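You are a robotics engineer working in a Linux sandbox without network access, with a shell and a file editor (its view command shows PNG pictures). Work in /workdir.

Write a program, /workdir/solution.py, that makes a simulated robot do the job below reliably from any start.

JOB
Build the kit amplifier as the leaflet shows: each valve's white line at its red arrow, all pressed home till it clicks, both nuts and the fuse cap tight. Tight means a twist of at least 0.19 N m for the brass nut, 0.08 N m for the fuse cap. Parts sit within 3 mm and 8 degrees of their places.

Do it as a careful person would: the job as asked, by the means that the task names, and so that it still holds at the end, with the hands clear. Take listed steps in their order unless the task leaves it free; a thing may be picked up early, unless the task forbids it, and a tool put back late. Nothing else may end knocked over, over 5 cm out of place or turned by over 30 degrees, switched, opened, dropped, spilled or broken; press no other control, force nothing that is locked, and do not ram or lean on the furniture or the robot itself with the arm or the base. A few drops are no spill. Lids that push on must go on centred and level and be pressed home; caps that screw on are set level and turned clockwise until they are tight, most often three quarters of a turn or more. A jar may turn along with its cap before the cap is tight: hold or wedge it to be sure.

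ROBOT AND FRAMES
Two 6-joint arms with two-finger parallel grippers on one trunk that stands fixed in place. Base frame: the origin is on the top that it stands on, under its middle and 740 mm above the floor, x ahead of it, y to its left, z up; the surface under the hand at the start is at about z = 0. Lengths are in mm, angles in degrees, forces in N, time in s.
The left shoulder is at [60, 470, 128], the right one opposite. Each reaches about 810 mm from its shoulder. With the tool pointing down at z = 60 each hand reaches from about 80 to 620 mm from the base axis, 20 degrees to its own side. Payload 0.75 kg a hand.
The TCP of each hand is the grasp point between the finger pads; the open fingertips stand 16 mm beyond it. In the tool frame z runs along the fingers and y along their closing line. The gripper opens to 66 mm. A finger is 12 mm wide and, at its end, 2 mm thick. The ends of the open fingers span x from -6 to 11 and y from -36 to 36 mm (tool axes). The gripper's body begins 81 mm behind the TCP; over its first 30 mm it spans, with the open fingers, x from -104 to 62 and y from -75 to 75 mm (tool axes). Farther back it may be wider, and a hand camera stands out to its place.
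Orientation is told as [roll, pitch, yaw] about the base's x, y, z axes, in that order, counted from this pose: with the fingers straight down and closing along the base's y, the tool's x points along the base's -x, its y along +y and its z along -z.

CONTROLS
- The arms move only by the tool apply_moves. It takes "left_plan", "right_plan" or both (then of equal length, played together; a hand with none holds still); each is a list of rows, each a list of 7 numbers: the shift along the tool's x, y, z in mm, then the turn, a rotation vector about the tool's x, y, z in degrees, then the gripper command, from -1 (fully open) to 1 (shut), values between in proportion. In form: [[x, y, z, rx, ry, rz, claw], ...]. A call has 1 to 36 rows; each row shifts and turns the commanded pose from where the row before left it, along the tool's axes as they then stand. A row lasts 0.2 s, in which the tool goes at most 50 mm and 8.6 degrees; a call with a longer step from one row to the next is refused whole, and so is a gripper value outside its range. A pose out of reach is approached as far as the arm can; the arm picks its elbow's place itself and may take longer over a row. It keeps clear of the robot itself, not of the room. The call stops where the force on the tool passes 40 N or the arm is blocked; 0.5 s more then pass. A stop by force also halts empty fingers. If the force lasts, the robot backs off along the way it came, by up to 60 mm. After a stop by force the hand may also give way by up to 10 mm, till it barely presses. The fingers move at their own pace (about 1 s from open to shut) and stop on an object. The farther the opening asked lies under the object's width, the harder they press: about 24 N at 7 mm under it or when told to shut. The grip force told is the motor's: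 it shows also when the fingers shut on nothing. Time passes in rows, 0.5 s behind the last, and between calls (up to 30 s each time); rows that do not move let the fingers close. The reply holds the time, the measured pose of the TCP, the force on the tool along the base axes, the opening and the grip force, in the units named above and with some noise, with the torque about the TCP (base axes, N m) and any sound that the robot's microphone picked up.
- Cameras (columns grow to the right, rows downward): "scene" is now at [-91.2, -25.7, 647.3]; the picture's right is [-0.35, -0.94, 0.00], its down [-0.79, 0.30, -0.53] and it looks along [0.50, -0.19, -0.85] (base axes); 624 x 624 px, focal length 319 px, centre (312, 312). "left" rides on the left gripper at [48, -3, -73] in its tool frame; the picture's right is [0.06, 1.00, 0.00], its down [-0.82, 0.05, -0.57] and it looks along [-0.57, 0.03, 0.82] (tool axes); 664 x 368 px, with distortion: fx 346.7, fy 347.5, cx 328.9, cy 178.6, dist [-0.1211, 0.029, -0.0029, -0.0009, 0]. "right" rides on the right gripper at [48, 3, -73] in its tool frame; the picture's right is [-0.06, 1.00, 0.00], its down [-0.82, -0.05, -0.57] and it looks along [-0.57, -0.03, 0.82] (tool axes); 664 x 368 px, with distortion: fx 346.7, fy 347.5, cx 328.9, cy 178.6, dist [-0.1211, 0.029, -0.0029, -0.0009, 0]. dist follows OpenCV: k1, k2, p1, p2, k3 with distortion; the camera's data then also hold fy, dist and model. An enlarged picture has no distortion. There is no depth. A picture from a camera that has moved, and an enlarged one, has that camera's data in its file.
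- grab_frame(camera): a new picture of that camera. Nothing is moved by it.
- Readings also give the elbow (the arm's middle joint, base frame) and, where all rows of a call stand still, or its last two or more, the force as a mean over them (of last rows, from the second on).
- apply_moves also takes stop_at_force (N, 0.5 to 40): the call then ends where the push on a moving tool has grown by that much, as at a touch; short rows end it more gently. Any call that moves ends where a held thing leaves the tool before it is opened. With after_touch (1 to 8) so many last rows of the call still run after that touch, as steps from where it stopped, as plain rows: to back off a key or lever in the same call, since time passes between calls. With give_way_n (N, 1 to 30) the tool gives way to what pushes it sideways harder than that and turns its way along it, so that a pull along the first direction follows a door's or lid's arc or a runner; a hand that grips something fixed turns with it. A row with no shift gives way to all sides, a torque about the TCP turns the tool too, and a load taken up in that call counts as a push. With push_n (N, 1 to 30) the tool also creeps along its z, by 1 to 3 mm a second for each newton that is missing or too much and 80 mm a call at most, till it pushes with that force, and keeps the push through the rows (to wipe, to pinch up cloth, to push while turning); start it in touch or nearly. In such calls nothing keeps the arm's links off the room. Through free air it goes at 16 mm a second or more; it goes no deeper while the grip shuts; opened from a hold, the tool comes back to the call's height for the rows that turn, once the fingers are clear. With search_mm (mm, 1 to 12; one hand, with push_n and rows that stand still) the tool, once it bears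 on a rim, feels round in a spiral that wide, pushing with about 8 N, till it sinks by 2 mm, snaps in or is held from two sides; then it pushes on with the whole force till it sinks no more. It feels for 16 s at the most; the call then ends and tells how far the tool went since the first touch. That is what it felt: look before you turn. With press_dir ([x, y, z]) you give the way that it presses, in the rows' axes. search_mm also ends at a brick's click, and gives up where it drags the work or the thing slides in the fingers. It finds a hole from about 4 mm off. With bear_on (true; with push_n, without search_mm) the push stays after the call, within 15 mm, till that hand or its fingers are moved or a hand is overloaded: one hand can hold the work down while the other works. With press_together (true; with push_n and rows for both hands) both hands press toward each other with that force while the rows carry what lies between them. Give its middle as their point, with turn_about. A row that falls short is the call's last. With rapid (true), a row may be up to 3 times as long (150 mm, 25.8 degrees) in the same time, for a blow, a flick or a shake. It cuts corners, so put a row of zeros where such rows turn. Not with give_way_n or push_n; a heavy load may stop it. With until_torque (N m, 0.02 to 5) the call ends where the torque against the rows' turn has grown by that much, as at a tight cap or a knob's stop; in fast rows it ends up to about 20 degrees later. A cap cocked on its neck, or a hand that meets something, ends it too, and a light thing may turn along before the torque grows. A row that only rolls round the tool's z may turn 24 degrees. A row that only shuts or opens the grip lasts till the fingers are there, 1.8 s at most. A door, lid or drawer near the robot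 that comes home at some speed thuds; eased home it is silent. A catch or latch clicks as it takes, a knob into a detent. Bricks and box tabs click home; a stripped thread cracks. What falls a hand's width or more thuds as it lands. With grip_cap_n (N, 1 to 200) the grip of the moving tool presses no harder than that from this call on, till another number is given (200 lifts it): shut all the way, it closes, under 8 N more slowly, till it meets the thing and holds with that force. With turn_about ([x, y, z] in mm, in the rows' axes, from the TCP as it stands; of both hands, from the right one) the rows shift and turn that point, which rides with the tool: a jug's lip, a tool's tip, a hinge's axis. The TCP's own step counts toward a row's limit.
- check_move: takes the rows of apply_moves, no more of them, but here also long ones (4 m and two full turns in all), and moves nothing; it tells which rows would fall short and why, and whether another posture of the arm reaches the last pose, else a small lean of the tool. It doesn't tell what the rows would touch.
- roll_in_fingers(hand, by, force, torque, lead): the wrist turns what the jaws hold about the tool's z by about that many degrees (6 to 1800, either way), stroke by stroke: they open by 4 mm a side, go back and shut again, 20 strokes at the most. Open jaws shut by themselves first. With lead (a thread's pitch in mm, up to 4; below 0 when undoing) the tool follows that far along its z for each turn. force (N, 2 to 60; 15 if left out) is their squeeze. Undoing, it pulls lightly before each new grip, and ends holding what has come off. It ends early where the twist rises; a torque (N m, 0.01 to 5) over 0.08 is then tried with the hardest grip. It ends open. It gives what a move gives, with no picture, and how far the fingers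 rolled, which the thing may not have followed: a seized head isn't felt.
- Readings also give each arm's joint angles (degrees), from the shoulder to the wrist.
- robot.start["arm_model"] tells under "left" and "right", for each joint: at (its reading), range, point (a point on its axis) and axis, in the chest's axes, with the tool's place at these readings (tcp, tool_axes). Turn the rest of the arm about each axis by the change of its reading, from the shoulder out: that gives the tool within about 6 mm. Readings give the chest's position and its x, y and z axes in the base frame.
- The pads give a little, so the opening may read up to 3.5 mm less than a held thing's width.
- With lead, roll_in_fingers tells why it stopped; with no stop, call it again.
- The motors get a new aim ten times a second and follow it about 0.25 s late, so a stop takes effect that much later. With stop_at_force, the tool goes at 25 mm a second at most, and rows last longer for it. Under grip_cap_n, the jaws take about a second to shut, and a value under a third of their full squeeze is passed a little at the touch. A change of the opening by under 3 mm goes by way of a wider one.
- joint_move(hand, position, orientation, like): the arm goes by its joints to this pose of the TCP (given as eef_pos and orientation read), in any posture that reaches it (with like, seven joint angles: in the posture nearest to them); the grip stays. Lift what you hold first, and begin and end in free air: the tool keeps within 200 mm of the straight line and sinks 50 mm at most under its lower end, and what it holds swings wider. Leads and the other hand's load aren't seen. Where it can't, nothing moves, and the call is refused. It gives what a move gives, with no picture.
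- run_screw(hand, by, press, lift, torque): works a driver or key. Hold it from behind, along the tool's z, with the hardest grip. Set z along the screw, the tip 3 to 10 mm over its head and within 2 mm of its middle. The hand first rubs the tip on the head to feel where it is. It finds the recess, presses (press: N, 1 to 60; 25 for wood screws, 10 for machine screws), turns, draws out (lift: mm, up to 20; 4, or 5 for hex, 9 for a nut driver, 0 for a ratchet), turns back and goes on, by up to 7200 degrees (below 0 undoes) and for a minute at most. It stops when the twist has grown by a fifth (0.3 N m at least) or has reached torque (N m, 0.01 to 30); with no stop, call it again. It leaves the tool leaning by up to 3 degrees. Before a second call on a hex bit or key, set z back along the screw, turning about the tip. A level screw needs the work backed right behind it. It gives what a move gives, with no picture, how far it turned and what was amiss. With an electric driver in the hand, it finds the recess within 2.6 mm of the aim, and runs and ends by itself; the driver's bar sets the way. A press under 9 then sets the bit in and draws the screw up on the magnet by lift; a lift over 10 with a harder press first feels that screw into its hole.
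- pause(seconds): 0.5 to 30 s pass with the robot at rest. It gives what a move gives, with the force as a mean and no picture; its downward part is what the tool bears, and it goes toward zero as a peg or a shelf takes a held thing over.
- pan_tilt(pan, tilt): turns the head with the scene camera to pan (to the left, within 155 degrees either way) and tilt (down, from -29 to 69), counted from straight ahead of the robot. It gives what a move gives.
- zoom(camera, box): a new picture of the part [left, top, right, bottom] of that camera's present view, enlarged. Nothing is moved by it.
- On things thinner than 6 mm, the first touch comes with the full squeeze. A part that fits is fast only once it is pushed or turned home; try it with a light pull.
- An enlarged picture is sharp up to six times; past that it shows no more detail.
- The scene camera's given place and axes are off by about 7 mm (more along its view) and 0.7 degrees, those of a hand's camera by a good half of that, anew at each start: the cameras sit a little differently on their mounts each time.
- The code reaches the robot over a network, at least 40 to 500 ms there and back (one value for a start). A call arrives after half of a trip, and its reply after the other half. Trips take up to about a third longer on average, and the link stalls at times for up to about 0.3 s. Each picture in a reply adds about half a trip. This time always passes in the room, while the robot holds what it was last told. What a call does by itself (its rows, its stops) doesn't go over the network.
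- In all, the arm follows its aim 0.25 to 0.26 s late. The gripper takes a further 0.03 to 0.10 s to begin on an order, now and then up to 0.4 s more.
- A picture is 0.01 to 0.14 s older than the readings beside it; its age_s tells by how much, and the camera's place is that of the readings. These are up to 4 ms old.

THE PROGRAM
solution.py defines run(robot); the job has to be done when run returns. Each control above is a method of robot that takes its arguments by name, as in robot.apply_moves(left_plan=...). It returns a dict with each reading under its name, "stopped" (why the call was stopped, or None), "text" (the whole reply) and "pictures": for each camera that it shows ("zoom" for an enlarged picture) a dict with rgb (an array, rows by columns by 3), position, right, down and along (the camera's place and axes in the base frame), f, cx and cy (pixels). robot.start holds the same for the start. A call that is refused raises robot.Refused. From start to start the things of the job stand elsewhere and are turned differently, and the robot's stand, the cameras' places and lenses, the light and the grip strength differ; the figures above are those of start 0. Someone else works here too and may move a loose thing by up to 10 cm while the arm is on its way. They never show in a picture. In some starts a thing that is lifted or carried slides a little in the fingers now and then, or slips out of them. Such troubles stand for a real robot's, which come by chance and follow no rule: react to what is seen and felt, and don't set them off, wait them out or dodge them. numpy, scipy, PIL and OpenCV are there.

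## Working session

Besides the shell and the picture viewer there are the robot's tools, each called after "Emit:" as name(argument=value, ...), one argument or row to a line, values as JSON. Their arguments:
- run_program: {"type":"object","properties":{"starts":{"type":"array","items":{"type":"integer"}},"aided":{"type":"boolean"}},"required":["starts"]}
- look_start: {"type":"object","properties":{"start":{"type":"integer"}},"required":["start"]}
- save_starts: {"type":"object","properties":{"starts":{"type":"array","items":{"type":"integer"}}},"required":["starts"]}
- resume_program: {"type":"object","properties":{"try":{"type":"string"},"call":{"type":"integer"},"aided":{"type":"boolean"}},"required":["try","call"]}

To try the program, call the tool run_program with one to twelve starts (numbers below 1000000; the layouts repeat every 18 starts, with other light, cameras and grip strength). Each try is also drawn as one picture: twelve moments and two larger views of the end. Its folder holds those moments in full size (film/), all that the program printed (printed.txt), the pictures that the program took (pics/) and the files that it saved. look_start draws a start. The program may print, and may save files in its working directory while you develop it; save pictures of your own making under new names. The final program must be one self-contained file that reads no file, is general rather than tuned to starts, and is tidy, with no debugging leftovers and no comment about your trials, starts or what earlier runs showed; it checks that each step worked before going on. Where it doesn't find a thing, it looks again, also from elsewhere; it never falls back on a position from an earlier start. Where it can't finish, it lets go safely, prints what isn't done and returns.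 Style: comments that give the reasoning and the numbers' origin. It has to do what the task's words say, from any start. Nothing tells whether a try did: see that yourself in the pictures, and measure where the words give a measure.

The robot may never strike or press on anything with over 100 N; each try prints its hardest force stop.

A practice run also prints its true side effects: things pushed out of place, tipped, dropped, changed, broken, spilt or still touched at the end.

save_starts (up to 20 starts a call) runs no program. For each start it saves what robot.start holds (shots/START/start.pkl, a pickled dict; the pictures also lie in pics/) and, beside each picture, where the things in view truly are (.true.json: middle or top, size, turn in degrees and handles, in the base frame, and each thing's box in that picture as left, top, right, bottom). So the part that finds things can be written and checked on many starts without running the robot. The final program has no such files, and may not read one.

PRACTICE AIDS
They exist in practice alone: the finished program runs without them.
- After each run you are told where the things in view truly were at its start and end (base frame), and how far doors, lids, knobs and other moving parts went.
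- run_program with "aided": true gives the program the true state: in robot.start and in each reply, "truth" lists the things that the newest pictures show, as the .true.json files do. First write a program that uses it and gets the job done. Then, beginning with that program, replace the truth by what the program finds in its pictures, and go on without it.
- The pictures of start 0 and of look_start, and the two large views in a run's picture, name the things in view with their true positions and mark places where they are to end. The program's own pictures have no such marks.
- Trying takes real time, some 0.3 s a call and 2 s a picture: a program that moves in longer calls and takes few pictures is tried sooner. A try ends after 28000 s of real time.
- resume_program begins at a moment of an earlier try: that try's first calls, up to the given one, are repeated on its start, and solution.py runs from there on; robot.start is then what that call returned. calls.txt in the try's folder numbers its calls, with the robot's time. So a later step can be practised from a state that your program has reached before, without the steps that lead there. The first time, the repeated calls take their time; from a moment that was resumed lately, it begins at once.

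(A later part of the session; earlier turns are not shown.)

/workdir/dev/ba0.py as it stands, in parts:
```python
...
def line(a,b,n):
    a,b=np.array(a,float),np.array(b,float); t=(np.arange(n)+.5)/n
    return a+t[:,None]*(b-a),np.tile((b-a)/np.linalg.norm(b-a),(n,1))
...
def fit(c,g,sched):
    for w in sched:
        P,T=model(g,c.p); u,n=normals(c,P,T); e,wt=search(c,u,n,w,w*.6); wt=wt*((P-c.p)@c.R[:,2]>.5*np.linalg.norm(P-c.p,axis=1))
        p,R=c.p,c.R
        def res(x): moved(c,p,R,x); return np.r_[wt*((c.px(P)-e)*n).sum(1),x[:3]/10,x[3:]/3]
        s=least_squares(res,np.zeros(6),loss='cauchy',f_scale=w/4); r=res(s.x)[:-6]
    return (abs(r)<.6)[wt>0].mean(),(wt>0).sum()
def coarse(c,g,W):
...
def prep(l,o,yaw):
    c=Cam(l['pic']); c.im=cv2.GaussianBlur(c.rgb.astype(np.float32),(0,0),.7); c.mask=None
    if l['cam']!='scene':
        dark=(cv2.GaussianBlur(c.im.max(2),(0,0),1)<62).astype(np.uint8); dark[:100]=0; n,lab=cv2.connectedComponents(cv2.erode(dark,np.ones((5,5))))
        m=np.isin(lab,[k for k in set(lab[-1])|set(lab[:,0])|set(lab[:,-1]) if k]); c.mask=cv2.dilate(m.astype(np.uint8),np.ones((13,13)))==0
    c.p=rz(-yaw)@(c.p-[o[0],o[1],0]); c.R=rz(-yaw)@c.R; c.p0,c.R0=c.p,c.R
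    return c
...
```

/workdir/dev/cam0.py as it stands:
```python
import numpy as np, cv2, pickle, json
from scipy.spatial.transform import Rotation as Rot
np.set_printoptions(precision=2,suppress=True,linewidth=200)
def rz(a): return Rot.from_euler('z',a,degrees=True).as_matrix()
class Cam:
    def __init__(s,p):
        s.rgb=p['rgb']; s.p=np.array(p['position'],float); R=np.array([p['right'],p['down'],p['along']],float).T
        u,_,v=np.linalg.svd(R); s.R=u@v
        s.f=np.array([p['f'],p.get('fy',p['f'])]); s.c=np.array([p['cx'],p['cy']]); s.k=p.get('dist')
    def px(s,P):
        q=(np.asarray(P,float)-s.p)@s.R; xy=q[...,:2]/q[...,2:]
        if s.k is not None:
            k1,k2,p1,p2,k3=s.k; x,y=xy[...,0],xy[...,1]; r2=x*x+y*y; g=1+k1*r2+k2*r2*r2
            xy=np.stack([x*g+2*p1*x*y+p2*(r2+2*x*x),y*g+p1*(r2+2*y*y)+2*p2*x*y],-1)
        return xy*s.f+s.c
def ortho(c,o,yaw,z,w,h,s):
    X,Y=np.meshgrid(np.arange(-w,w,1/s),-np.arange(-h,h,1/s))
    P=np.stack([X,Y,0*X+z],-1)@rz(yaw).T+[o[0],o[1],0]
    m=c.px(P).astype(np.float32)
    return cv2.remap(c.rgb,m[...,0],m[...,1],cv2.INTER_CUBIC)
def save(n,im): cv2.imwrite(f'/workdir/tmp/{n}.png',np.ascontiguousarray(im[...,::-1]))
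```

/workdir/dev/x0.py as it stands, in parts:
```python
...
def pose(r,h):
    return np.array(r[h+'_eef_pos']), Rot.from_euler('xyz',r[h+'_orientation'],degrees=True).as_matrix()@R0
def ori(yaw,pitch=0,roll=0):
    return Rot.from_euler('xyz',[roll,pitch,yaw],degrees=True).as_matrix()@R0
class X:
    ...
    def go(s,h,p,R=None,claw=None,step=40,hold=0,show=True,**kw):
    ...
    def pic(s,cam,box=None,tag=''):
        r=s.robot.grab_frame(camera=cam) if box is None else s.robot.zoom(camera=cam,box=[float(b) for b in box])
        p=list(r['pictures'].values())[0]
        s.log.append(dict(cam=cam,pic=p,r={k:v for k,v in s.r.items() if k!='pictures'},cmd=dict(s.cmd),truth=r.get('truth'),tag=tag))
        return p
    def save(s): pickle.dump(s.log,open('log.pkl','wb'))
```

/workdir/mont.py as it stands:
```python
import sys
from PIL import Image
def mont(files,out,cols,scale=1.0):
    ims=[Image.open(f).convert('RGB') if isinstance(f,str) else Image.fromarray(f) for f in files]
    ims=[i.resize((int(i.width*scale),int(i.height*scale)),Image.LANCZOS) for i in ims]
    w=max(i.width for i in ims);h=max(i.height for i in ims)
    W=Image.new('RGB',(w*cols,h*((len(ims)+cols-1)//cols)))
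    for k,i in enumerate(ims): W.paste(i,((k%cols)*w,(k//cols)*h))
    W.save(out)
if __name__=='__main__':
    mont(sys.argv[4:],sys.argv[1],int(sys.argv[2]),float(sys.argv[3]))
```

View /workdir/tmp/a.png

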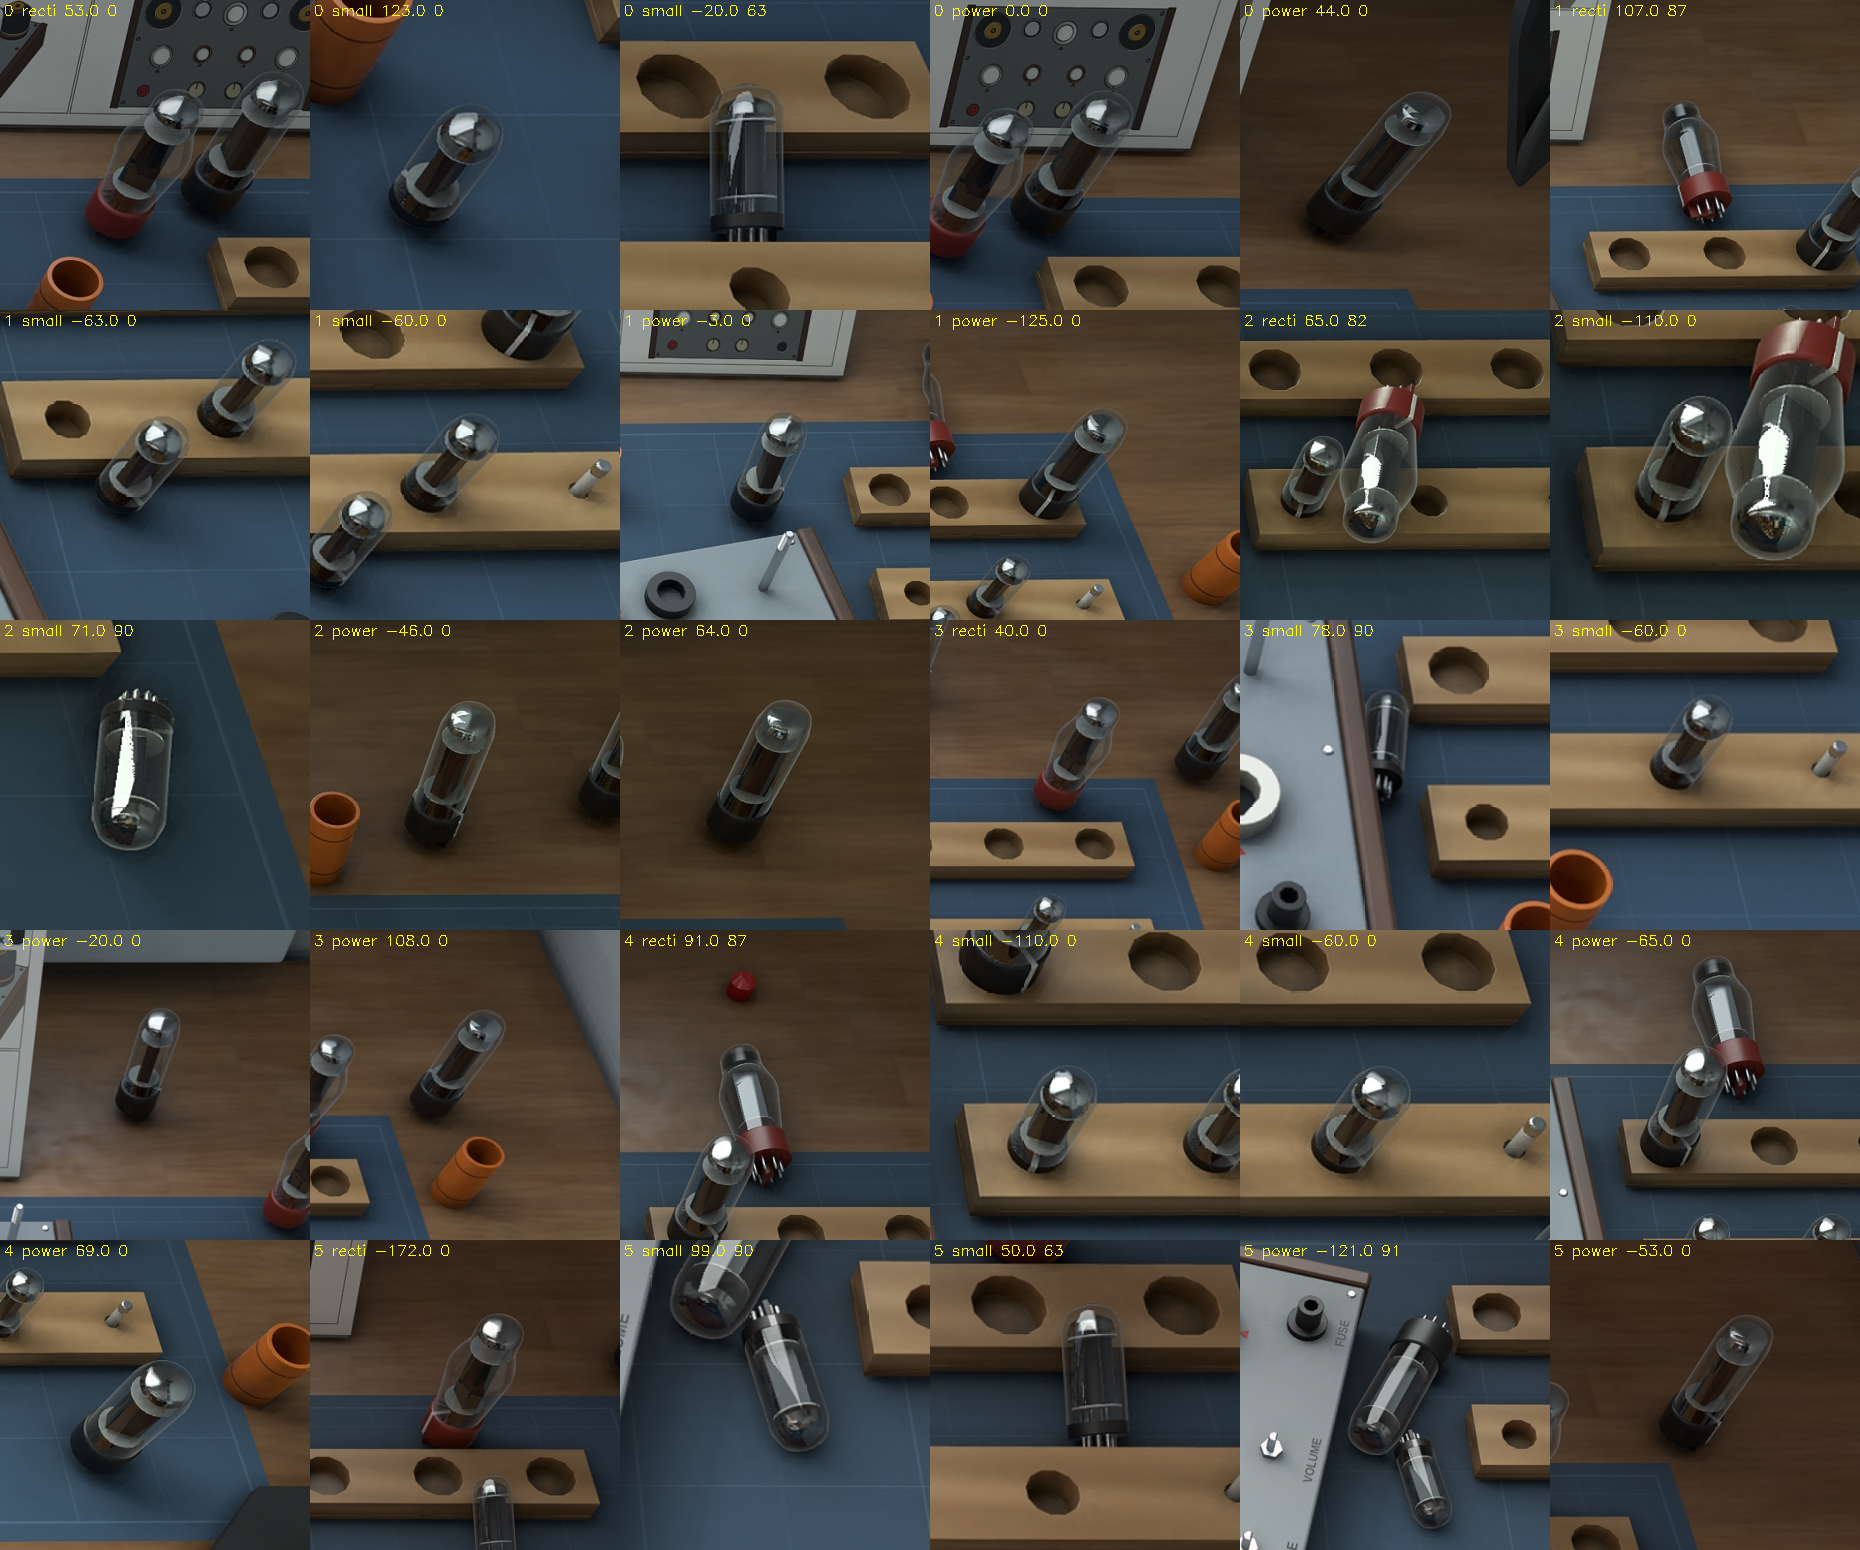

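```bash
cd /workdir
cat dev/x0.py - > solution.py <<'EOF'
def run(robot):
    x=X(robot)
    x.go('left',[330,300,260],ori(0)); x.go('right',[330,-300,260],ori(0))
    robot.pan_tilt(pan=0,tilt=45)
    def look(tag,c,w):
        p=x.pic('scene') if not hasattr(x,'p') else x.p
        x.p=p
        d=np.array(c)-p['position']; u,v=p['cx']+p['f']*d@p['right']/(d@p['along']), p['cy']+p['f']*d@p['down']/(d@p['along'])
        x.pic('scene',[u-w,v-w,u+w,v+w],tag=tag)
    # tool z square to the line of sight
    for cl in (-1,0.2):
        x.go('right',[290,-60,230],ori(0,48),claw=cl,hold=3); look('face',[350,-60,280],62)
    R=ori(0,48)@Rot.from_euler('z',-90,degrees=True).as_matrix()
    x.go('right',[290,-60,230],R,hold=3); look('side',[350,-60,280],62)
    x.go('right',[330,-300,260],ori(0))
    for cl in (-1,-.5,0,.4,1):
        x.go('right',[330,-300,260],claw=cl,hold=2); x.pic('right')
    x.go('right',[330,-300,260],claw=-1)
    for t in robot.start['truth']:
        if 'rectifier' in t['name']: c=np.array(t['centre'])
    x.go('right',[c[0]-130,c[1]-30,170],ori(10,-10)); x.pic('right'); x.pic('right',[220,40,440,162])
    x.save()
EOF
```

```text
(no output)
```

Emit:
run_program(
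  starts=[12],
  aided=true,
)

```text
start 12: the program ran to its end; ended at 33 s after 25 calls; force stops 0; side effects: none; picture: runs/006_start12/film.png
truly, at the start (base frame, mm): amplifier chassis middle [219.0, -170.0, 54.0], turned -178.0 degrees; output transformer middle [406.0, 74.0, 22.0], turned -143.0 degrees; output transformer middle [332.0, 302.0, 22.0], turned -27.0 degrees; brass nut middle [193.0, 79.0, 7.0], turned 59.0 degrees; brass nut middle [91.0, 201.0, 7.0], turned -21.0 degrees; plug-in capacitor middle [387.0, -31.0, 29.0], turned 77.0 degrees; plug-in capacitor middle [108.0, 252.0, 29.0], turned -77.0 degrees; rectifier valve middle [483.0, -382.0, 18.0], turned -71.0 degrees; small valve middle [416.0, -252.0, 29.0], turned -166.0 degrees; small valve middle [310.0, -405.0, 37.0], turned -60.0 degrees; valve shield middle [320.0, 9.0, 24.0], turned -107.0 degrees; valve shield middle [179.0, -354.0, 24.0], turned 52.0 degrees; power valve middle [493.0, -330.0, 15.0], turned -92.0 degrees; power valve middle [435.0, -478.0, 48.0], turned -117.0 degrees; fuse cap middle [179.0, -445.0, 15.0], turned 178.0 degrees; pointer knob middle [399.0, 258.0, 10.0], turned -166.0 degrees
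truly, at the end (base frame, mm): amplifier chassis middle [219.0, -170.0, 54.0], turned -178.0 degrees; output transformer middle [406.0, 74.0, 22.0], turned -143.0 degrees; output transformer middle [332.0, 302.0, 22.0], turned -27.0 degrees; brass nut middle [193.0, 79.0, 7.0], turned 59.0 degrees; brass nut middle [91.0, 201.0, 7.0], turned -21.0 degrees; plug-in capacitor middle [387.0, -31.0, 29.0], turned 77.0 degrees; plug-in capacitor middle [108.0, 252.0, 29.0], turned -77.0 degrees; rectifier valve middle [483.0, -382.0, 18.0], turned -71.0 degrees; small valve middle [416.0, -252.0, 29.0], turned -166.0 degrees; small valve middle [310.0, -405.0, 37.0], turned -60.0 degrees; valve shield middle [320.0, 9.0, 24.0], turned -107.0 degrees; valve shield middle [179.0, -354.0, 24.0], turned 52.0 degrees; power valve middle [493.0, -330.0, 15.0], turned -92.0 degrees; power valve middle [435.0, -478.0, 48.0], turned -117.0 degrees; fuse cap middle [179.0, -445.0, 15.0], turned 178.0 degrees; pointer knob middle [399.0, 258.0, 10.0], turned -166.0 degrees
t1.8 cmd [330. 300. 260.] err [-4.1  2.2 -2.1] [ 0.6  0.1 -0.1] F [-4.1, 4.3, -3.8] [-0.02, 0.0, -0.08] w 66.1 0.0 
t3.6 cmd [ 330. -300.  260.] err [-0.6 -4.1 -4.8] [-0.6  0.1  0.4] F [-5.7, -2.7, -4.3] [0.09, -0.05, 0.09] w 66.2 0.1 
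t6.9 cmd [290. -60. 230.] err [  9.4 -41.4   0.5] [-0.9 -8.5 -0.3] F [-9.8, -9.0, -3.9] [0.02, -0.11, 0.0] w 66.2 0.0 
t9.9 cmd [290. -60. 230.] err [  9.4 -39.6   0.5] [-0.9 -8.1 -0.3] F [-5.7, -6.8, -2.8] [0.04, -0.06, -0.02] w 26.1 0.0 
t14.1 cmd [290. -60. 230.] err [  9.4 -38.3  -3.2] [-1.3 -8.1 -0.8] F [3.5, 2.6, 1.2] [-0.06, 0.06, -0.05] w 26.1 0.0 
t17.9 cmd [ 330. -300.  260.] err [  2.  -35.6   6.9] [-0.2 -7.8  0.6] F [5.6, 3.2, 4.3] [-0.01, 0.12, 0.09] w 26.1 0.0 
t20.5 cmd [ 330. -300.  260.] err [  2.3 -35.9   6.8] [-0.2 -7.9  0.5] F [0.9, 0.9, 1.6] [-0.05, 0.07, 0.01] w 65.8 0.1 
t22.5 cmd [ 330. -300.  260.] err [  2.5 -35.9   6.8] [-0.2 -8.   0.5] F [0.4, 0.7, 1.0] [-0.01, 0.08, -0.04] w 49.9 0.0 
t24.4 cmd [ 330. -300.  260.] err [  2.4 -35.9   6.7] [-0.2 -8.   0.5] F [1.4, 0.3, 0.0] [0.01, 0.01, 0.01] w 32.9 0.1 
t26.4 cmd [ 330. -300.  260.] err [  2.4 -35.9   6.8] [-0.2 -8.   0.5] F [0.6, 0.6, -1.2] [0.01, -0.04, -0.03] w 20.2 0.0 
t28.4 cmd [ 330. -300.  260.] err [  2.5 -35.8   6.8] [-0.2 -8.   0.5] F [0.5, -0.3, 1.3] [-0.07, 0.06, -0.02] w 0.0 19.4 
t30.6 cmd [ 330. -300.  260.] err [  2.5 -35.9   6.7] [-0.2 -8.   0.5] F [2.4, 0.6, 0.7] [0.03, -0.01, 0.03] w 66.0 0.0 
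t32.2 cmd [ 353. -412.  170.] err [ 13.3 -38.8  14.4] [-0.3 -8.  -0.2] F [4.4, 1.8, 2.4] [-0.02, 0.05, -0.06] w 66.0 0.1
```

```bash
cd /workdir; cd dev; python3 - <<'EOF'
from cam0 import *
import sys; sys.path.append('..'); import mont
from x0 import pose
L=pickle.load(open('../runs/006_start12/log.pkl','rb'))
out=[]
for i in (1,2,3):
    l=L[i]; c=Cam(l['pic']); p,R=pose(l['r'],'right'); s=3.5
    A,Z=np.meshgrid(np.arange(-110,110,1/s)[:620] if i==3 else np.arange(-88,88,1/s),np.arange(-150,35,1/s))
    P=p+A[...,None]*R[:,0 if i==3 else 1]+Z[...,None]*R[:,2]
    m=c.px(P).astype(np.float32); im=cv2.remap(c.rgb,m[...,0],m[...,1],cv2.INTER_CUBIC); im=(255*(im/255)**.55).astype(np.uint8)
    for z in range(-140,31,20): 
        y=int((z+150)*s); cv2.line(im,(0,y),(15,y),(255,255,0)); cv2.putText(im,str(z),(16,y+4),0,.4,(255,255,0))
    for a in range(-80,61,20):
        xx=int((a-A.min())*s); cv2.line(im,(xx,630),(xx,650),(255,255,0)); cv2.putText(im,str(a),(xx,628),0,.4,(255,255,0))
    out.append(im)
mont.mont(out,'../tmp/a.png',3,1)
mont.mont([(255*(L[i]['pic']['rgb']/255)**.7).astype(np.uint8) for i in (4,6,8,10)],'../tmp/b.png',2,1)
EOF
```

```text
(no output)
```

View /workdir/tmp/a.png

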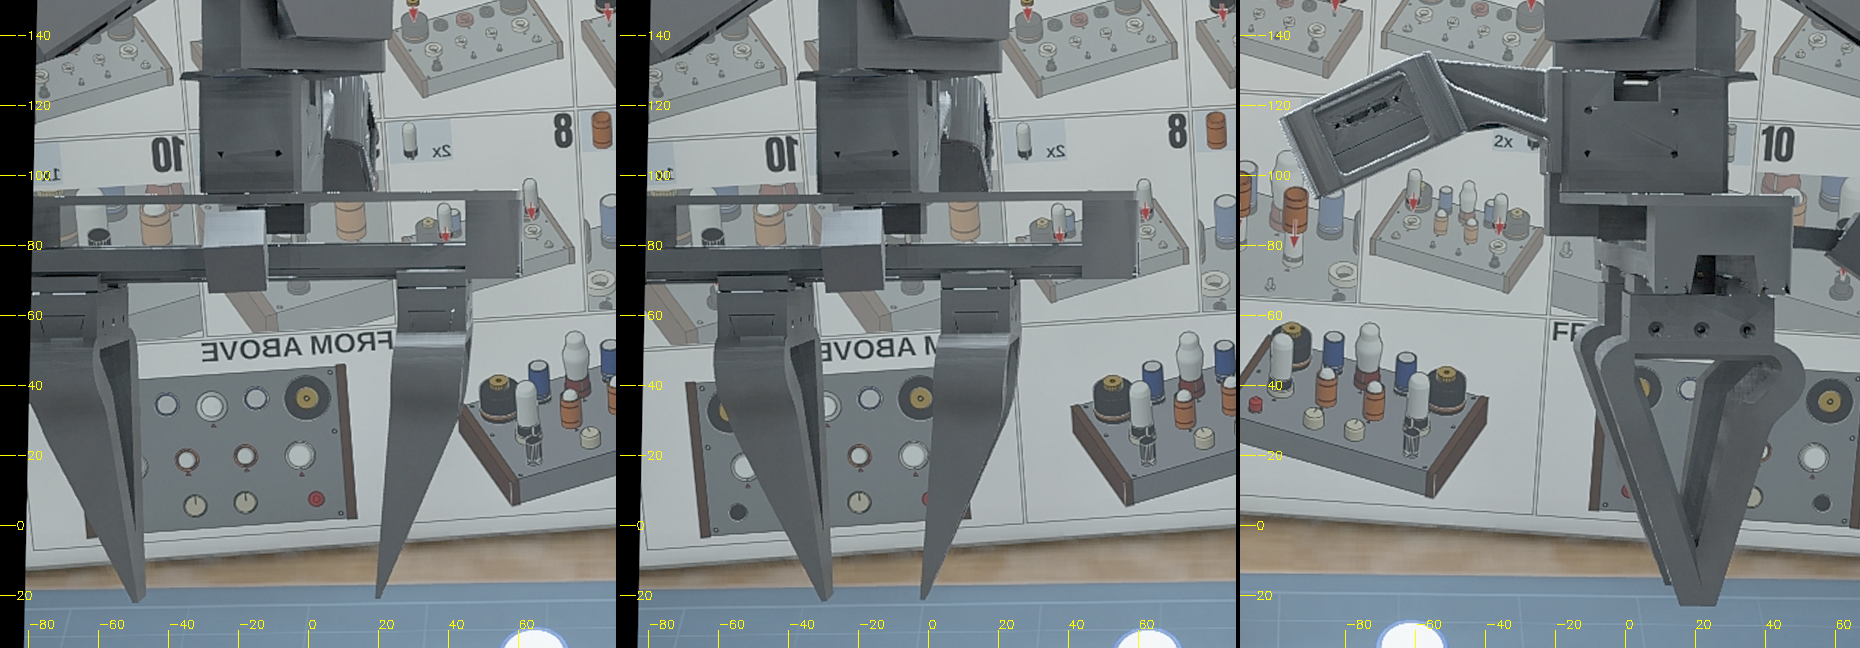

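View /workdir/tmp/b.png

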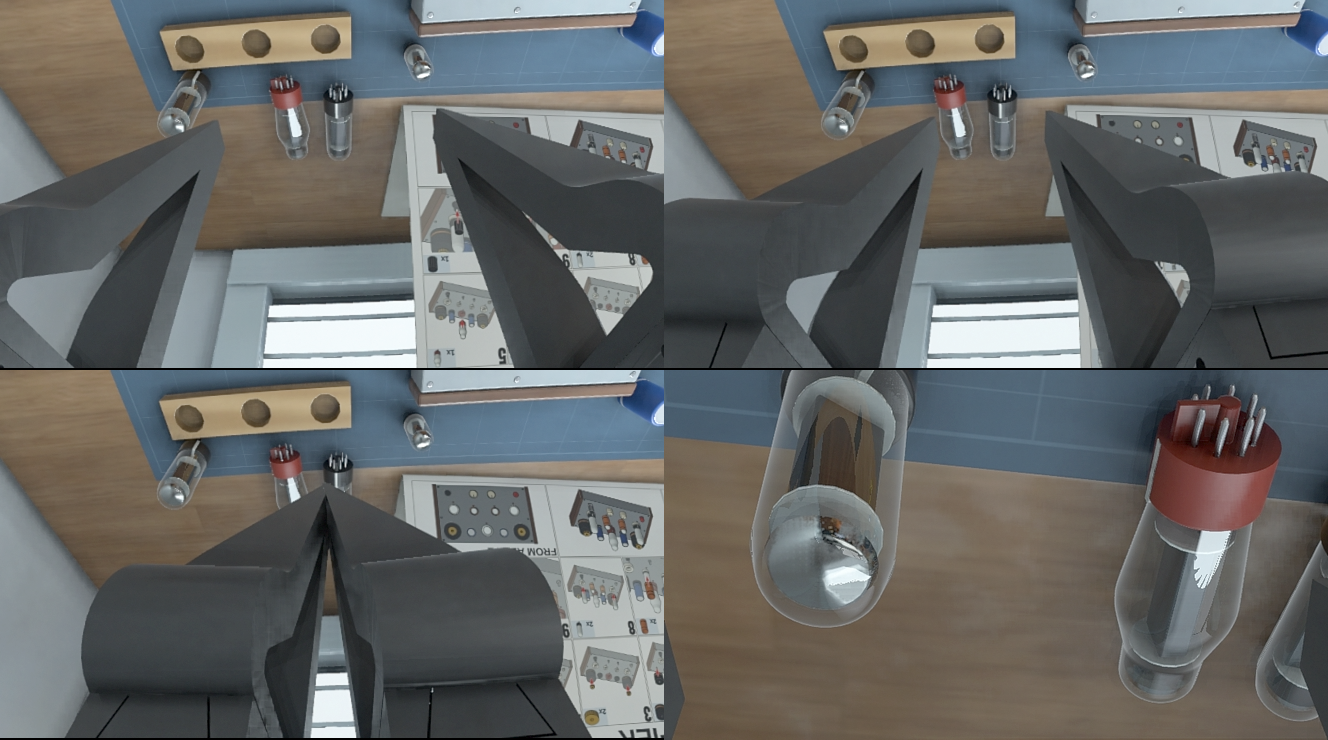

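```bash
cd /workdir
cd dev; cat > kin0.py <<'EOF'
from ba0 import *
from x0 import pose
np.set_printoptions(precision=2)
def ry(a): return Rot.from_euler('y',a,degrees=True).as_matrix()
def fk(h,q):
    A=rz(q[0]); B=A@ry(q[1]+q[2]); R=B@rz(q[3])@ry(q[4])@rz(q[5])
    return np.array([60,470 if h=='left' else -470,128])+A@ry(q[1])@[60,0,300]+B[:,2]*300+R[:,2]*199.7,R
def ik(h,p,R):
    w=p-199.7*R[:,2]-[60,470 if h=='left' else -470,128]; q1=np.degrees(np.arctan2(w[1],w[0])); r=np.hypot(w[0],w[1]); d=np.hypot(r,w[2]); L=np.hypot(60,300); o=np.degrees(np.arctan2(60,300))
    e=np.degrees(np.arccos((d*d-L*L-9e4)/(600*L))); q2=np.degrees(np.arctan2(r,w[2])-np.arccos((d*d+L*L-9e4)/(2*d*L)))-o; q4=e+o
    M=(rz(q1)@ry(q2+q4)).T@R
    return np.array([q1,q2,q4,*Rot.from_matrix(M).as_euler('ZYZ',degrees=True)])
if __name__=='__main__':
    g,_=pickle.load(open('../tmp/g.pkl','rb'))
    L=pickle.load(open('../runs/004_start4/log.pkl','rb'))[2:]
    for l in L:
        h=l['cam']; c=prep(l,[267,-21],-87); coarse(c,g,50); s=fit(c,g,(6,4,3,2,2))
        p,R=pose(l['r'],h); c0=Cam(l['pic'])
        mR=np.array([[.06 if h=='left' else -.06,1,0],[-.82,.05,-.57],[-.57,.03,.82]]).T
        if 'M' not in dir() or M[0]!=h: M=(h,R.T@(c0.p-p),R.T@c0.R); print(M)
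        Rr=c0.R@M[2].T; pr=c0.p-Rr@M[1]; q=ik(h,pr,Rr)
        Rt=rz(-87)@c.R@M[2].T; pt=rz(-87)@c.p+[267,-21,0]-Rt@M[1]
        qc=ik(h,*l['cmd'][h])
        print(h[0],'%.2f'%s[0],np.round(q,1),'cmd-q',qc-q,'true-q',ik(h,pt,Rt)-q, np.round(pt-pr,1))
    print(l['r']['left_joint angles'])
EOF
python3 kin0.py | tr -s ' '
```

```text
('right', array([ 47.62, 3.11, -73.83]), array([[-0.06, -0.82, -0.57],
 [ 1. , -0.05, -0.03],
 [ 0. , -0.58, 0.82]]))
r 0.96 [65.2 8.3 81.7 -0.4 90.6 0.5] cmd-q [ 0.03 0.33 -1.16 0.39 0.22 -0.51] true-q [-0.1 -1.81 1.65 1.88 -1.95 1.44] [-6. 0.8 4. ]
r 0.95 [65.1 9.2 88.7 -0.4 81.9 0.5] cmd-q [ 0.1 0.15 0.57 0.41 -0.46 -0.46] true-q [ 0. -1.69 1.52 1.85 -1.93 1.43] [-6.2 1.7 4.1]
r 0.93 [ 59.7 16.7 79. -0.4 84.9 -45.2] cmd-q [-0.32 0.18 -0.53 0.35 -0.25 -0.62] true-q [-0.62 -1.37 1.22 2.01 -1.61 0.83] [-2. 0.9 4.2]
r 0.93 [71.1 16.7 79.2 -0.6 84.7 45.9] cmd-q [ 0.03 0.19 -0.66 0.62 -0.09 -0.04] true-q [ 0.44 -1.33 1.07 1.63 -1.9 2.02] [-8.1 4.2 4.7]
r 0.94 [ 65.8 -6.7 112.9 -1.3 49.4 1.5] cmd-q [-0.56 -0.61 0.33 1.3 -0.34 -1.49] true-q [ 0.2 -1.5 1.35 1.5 -2. 1.67] [-5.3 1.3 4.5]
r 0.93 [ 65.7 30.6 53.6 -0.4 116.2 0.4] cmd-q [-0.48 0.04 -0.31 0.38 -0.11 -0.44] true-q [-0.18 -2.1 2.37 2.06 -2.36 1.52] [-5.3 0.8 3.6]
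r 0.89 [ 58.6 28.3 62.2 -0.7 90.5 -96.6] cmd-q [-0.27 -1.21 0.32 0.67 -0.14 -0.34] true-q [-0.82 -0.64 0.35 2.06 -1.19 0.76] [1.2 2.2 3.7]
r 0.97 [72.1 27.4 62.7 -0.6 90.7 96.9] cmd-q [ 0.09 -0.32 -0.14 0.57 -0.37 -0. ] true-q [ 0.59 -0.42 -0.15 1.32 -1.43 2.16] [-7.7 7.9 4.4]
r 0.97 [65.7 10.3 88.7 -0.4 81.7 0.7] cmd-q [-0.48 -0.96 0.57 0.37 -0.28 -0.7 ] true-q [-0.01 -1.68 1.53 1.84 -1.95 1.46] [-6. 1.7 4.1]
r 0.97 [64.6 10.2 88.7 -0.4 81.9 -0.5] cmd-q [-0.38 -0.26 -0.29 0.37 -0.19 -0.55] true-q [-0.06 -1.67 1.55 1.84 -1.96 1.37] [-5.8 1.6 3.9]
r 0.95 [65.2 10.1 89.2 -0.4 81.6 0.2] cmd-q [ 0.4 -1.04 0.41 0.37 -0.23 0.2 ] true-q [-0.01 -1.68 1.55 1.85 -2. 1.39] [-6.1 1.9 3.9]
r 0.96 [65.5 10.5 87.9 -0.4 82.1 0.4] cmd-q [ 0.23 0.24 -0.59 0.36 -0.14 0.03] true-q [-0. -1.67 1.52 1.85 -1.96 1.41] [-6.1 1.9 4.1]
r 0.95 [65.5 9.9 89.4 -0.3 81.6 0.4] cmd-q [-0.41 -1.08 0.59 0.34 -0.37 -0.61] true-q [ 0. -1.68 1.56 1.83 -1.96 1.43] [-6.2 1.6 3.8]
r 0.96 [65.5 9.8 88.8 -0.4 82.7 0.4] cmd-q [-0.22 -0.7 -0.85 0.43 0.18 -0.43] true-q [-0.03 -1.69 1.54 1.86 -1.96 1.4 ] [-6.1 1.7 3.9]
r 0.95 [65.5 9.8 89.3 -0.4 81.1 0.4] cmd-q [-0.21 -0.35 0.4 0.44 -0.21 -0.42] true-q [-0.01 -1.69 1.6 1.85 -2.01 1.42] [-6.1 1.6 3.8]
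r 0.96 [65.4 9.7 89.5 -0.4 81.7 0.4] cmd-q [-0.18 -0.4 -0.22 0.44 -0.23 -0.41] true-q [ 0.01 -1.69 1.51 1.83 -1.93 1.42] [-6.2 1.8 4.1]
r 0.94 [65.4 9.7 89.4 -0.7 81.6 0.4] cmd-q [-0.18 -0.39 -0.15 0.68 -0.2 -0.4 ] true-q [ 0.02 -1.69 1.57 1.82 -1.98 1.45] [-6.3 1.7 3.8]
r 0.93 [65.4 9.7 89.4 -0.7 81.6 0.4] cmd-q [-0.18 -0.38 -0.14 0.67 -0.21 -0.4 ] true-q [ 0.07 -1.64 1.53 1.76 -1.96 1.52] [-6.3 1.9 3.7]
r 0.96 [65.4 9.7 89.4 -0.7 81.6 0.4] cmd-q [-0.18 -0.37 -0.13 0.67 -0.21 -0.4 ] true-q [-0.01 -1.67 1.53 1.86 -1.95 1.41] [-6.1 1.7 3.9]
('left', array([ 47.12, -2.39, -72.69]), array([[ 0.06, -0.82, -0.57],
 [ 1. , 0.05, 0.04],
 [-0. , -0.58, 0.82]]))
l 0.90 [-67.2 15.7 70.5 0.1 93.7 -0.5] cmd-q [ 0.1 0.95 -1.29 -0.1 0.43 0.53] true-q [-2. -0.09 -0.26 4.2 -1.15 -0.14] [ 1.1 -4.8 2.6]
l 0.91 [-67.3 16. 78.8 0.1 84.4 -0.5] cmd-q [ 0.17 0.79 -0.19 -0.11 0.23 0.51] true-q [-1.88 -0.23 -0.05 4.15 -1.22 -0.12] [ 1.5 -4.3 2.7]
l 0.94 [-72.3 24.1 67.2 0.2 88.4 -44.9] cmd-q [-0.18 0.95 -1.33 -0.19 0.69 -0.44] true-q [-2.11 -0.16 0.07 4.42 -1.06 -0.26] [-1.2 -4.1 1.7]
l 0.89 [-62. 24.6 66.9 0.1 88.8 44.7] cmd-q [ 0.21 0.48 -1.02 -0.14 0.28 0.66] true-q [-1.56 0.22 -0.83 3.64 -0.88 0.33] [ 2.5 -5.9 3. ]
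l 0.89 [-66.9 -0.1 105.2 -0.3 50.4 0.5] cmd-q [-0.25 -0.15 0. 0.27 -0.28 -0.49] true-q [-2.05 -0.5 0.43 4.83 -1.41 -0.91] [-1.6 -3.4 3.6]
l 0.89 [-67.3 42.4 32.1 -0.1 124.8 -0.5] cmd-q [ 0.12 2.91 -5.08 0.08 2.86 0.51] true-q [-1.78 0.61 -1.52 4.05 -0.65 0.34] [-0.7 -6.5 0.6]
l 0.91 [-73.3 27.9 62.2 0. 90.3 -95.9] cmd-q [-0.27 -0.81 0.4 -0.03 0.1 -0.51] true-q [-2.37 0.37 -0.73 4.35 -0.25 -0.47] [-4.1 -5.2 1.3]
l 0.86 [-61. 26.9 63.4 0.1 90.1 96.1] cmd-q [ 0.24 0.18 -0.84 -0.09 0.31 0.28] true-q [-1.46 0.84 -1.79 3.05 -0.31 0.5 ] [ 2.1 -8. 2.5]
l 0.89 [-66.8 17.2 78.6 0.1 84.4 0.5] cmd-q [-0.29 -0.38 0.01 -0.09 0.21 -0.45] true-q [-1.88 -0.24 0.07 4.16 -1.33 -0.13] [ 1.5 -4.3 2.1]
l 0.94 [-66.9 17.1 78.6 -0. 84.5 0.4] cmd-q [-0.28 -0.33 -0.06 0.02 0.16 -0.44] true-q [-1.9 -0.25 0.11 4.19 -1.39 -0.17] [ 1.4 -4.3 1.9]
l 0.93 [-66.8 17.1 78.7 0.1 84.4 0.5] cmd-q [-0.3 -0.33 -0.08 -0.1 0.18 -0.46] true-q [-1.89 -0.22 0. 4.15 -1.27 -0.14] [ 1.4 -4.4 2.2]
l 0.94 [-66.9 17.1 78.7 -0. 84.6 0.4] cmd-q [-0.26 -0.29 -0.15 0. 0.05 -0.42] true-q [-1.9 -0.27 0.1 4.19 -1.37 -0.08] [ 1.4 -4.3 2.2]
l 0.89 [-66.9 17. 78.8 0. 84.6 0.4] cmd-q [-0.24 -0.24 -0.26 -0.02 0.06 -0.36] true-q [-1.89 -0.24 0.05 4.17 -1.35 -0.16] [ 1.6 -4.4 2.1]
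[66.9, 17.3, 0.0, 78.4, -0.1, 84.7, -0.4]
```

```bash
cd /workdir/dev; cat > kin1.py <<'EOF'
from kin0 import *
g,_=pickle.load(open('../tmp/g.pkl','rb'))
L=pickle.load(open('../runs/004_start4/log.pkl','rb'))[2:]
import os
if not os.path.exists('../tmp/D.pkl'):
  D={'left':[],'right':[]}
  for l in L:
    h=l['cam']; c=prep(l,[267,-21],-87); coarse(c,g,50); s=fit(c,g,(6,4,3,2,2))
    p,R=pose(l['r'],h); c0=Cam(l['pic'])
    if not D[h]: M=(R.T@(c0.p-p),R.T@c0.R)
    Rr=c0.R@M[1].T; pr=c0.p-Rr@M[0]
    D[h].append((ik(h,pr,Rr),M,rz(-87)@c.p+[267,-21,0],rz(-87)@c.R))
  pickle.dump(D,open('../tmp/D.pkl','wb'))
D=pickle.load(open('../tmp/D.pkl','rb'))
def rv(x): return Rot.from_rotvec(x,degrees=True).as_matrix()
for h in D:
  for use in (0,1):
    def err(x):
        o=[]
        for q,M,p,R in D[h][:11]:
            s2,s4,s6=np.sin(np.radians([q[1]+11.3,q[1]+q[2],q[1]+q[2]+q[4]]))
            P,Q=fk(h,q+x[:6]+use*np.array([0,x[18]*(s2+.6*s4+.2*s6),x[19]*(s4+.3*s6),0,x[20]*s6,0]))
            P=P+Q@(M[0]+x[6:9]); Q=Q@rv(x[9:12])@M[1]
            P=rv(x[15:18])@(P-[267,-21,50])+[267,-21,50]+x[12:15]; Q=rv(x[15:18])@Q
            o.append(np.r_[P-p,Rot.from_matrix(Q@R.T).as_rotvec(degrees=True)])
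        return np.array(o)
    sg=np.r_[[3]*6,[3]*3,[.4]*3,1,1,3,.05,.05,.4,[1]*3]
    s=least_squares(lambda x:np.r_[(err(x)/[.3,.3,.3,.08,.08,.08]).ravel(),x/sg],np.zeros(21))
    print(h,use,s.x); print(err(s.x) if use else err(s.x).std(0))
EOF
python3 kin1.py | tr -s ' '
```

```text
left 0 [-1.78 0.54 -0.11 3.72 -1.43 0.65 2.28 2.07 -3.94 -0.33 -0.57 -0.02 -0.38 -0.22 1.06 0.03 -0.08 0.61 0. 0. 0. ]
[0.3 0.23 0.36 0.05 0.05 0.06]
left 1 [-1.77 0.75 0.26 3.72 -1.46 0.65 2.29 2.07 -4.13 -0.33 -0.58 -0.02 -0.44 -0.08 1.18 0.03 -0.08 0.62 -0.15 -0.38 0.08]
[[ 0.63 0.28 -0.2 -0.02 0.05 -0.02]
 [ 0. 0.03 -0.26 -0. -0. -0.04]
 [-0.38 -0.29 0.35 0.05 -0.03 0.05]
 [-0.28 0.34 -0.79 -0.12 -0.05 0.02]
 [ 0.02 0. -0.08 0.01 0.04 -0.11]
 [ 0.08 0.13 -0.04 0.02 -0. 0.07]
 [ 0.07 -0.47 0.42 0.08 0.02 0.06]
 [-0.56 -0.17 -0.25 0.06 -0.12 0.07]
 [ 0.1 -0. 0.27 -0.01 0.02 -0.04]
 [ 0.21 0.05 0.44 -0. 0.05 -0.05]
 [ 0.16 0.11 0.11 -0.03 0.01 -0.04]]
right 0 [-0.12 -0.15 -0.46 1.62 -1.14 0.94 4.99 0.21 -0.54 -0.22 -0.32 0.02 -1.22 -1.84 -0.23 0.03 0.04 -0.44 0. 0. 0. ]
[0.17 0.21 0.26 0.03 0.04 0.05]
right 1 [-0.13 -0.7 -0.24 1.62 -0.88 0.94 5.01 0.21 -0.26 -0.22 -0.29 0.02 -0.78 -0.9 -1.87 0.03 0.04 -0.45 0.29 -0.25 0.16]
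[[-0.34 0.24 0.11 0.01 -0.01 0.04]
 [ 0.16 -0.07 -0.02 0.02 0.01 -0.05]
 [-0.19 -0.28 -0.24 0.06 -0.01 -0.02]
 [-0.1 -0.13 -0.46 -0.02 -0.05 0.06]
 [ 0.21 0.01 -0.08 -0.01 0.04 -0.07]
 [-0.13 0.1 -0.02 -0.02 0. 0.06]
 [ 0.25 0.33 0.4 -0.07 -0.1 0.06]
 [ 0.26 -0.17 -0.09 -0.06 0.02 0.05]
 [ 0.06 0.01 -0. 0.02 0.03 0. ]
 [-0.17 0.07 0.19 0.04 0.03 -0.05]
 [ 0.07 -0.05 0.23 0. 0.04 -0.07]]
```

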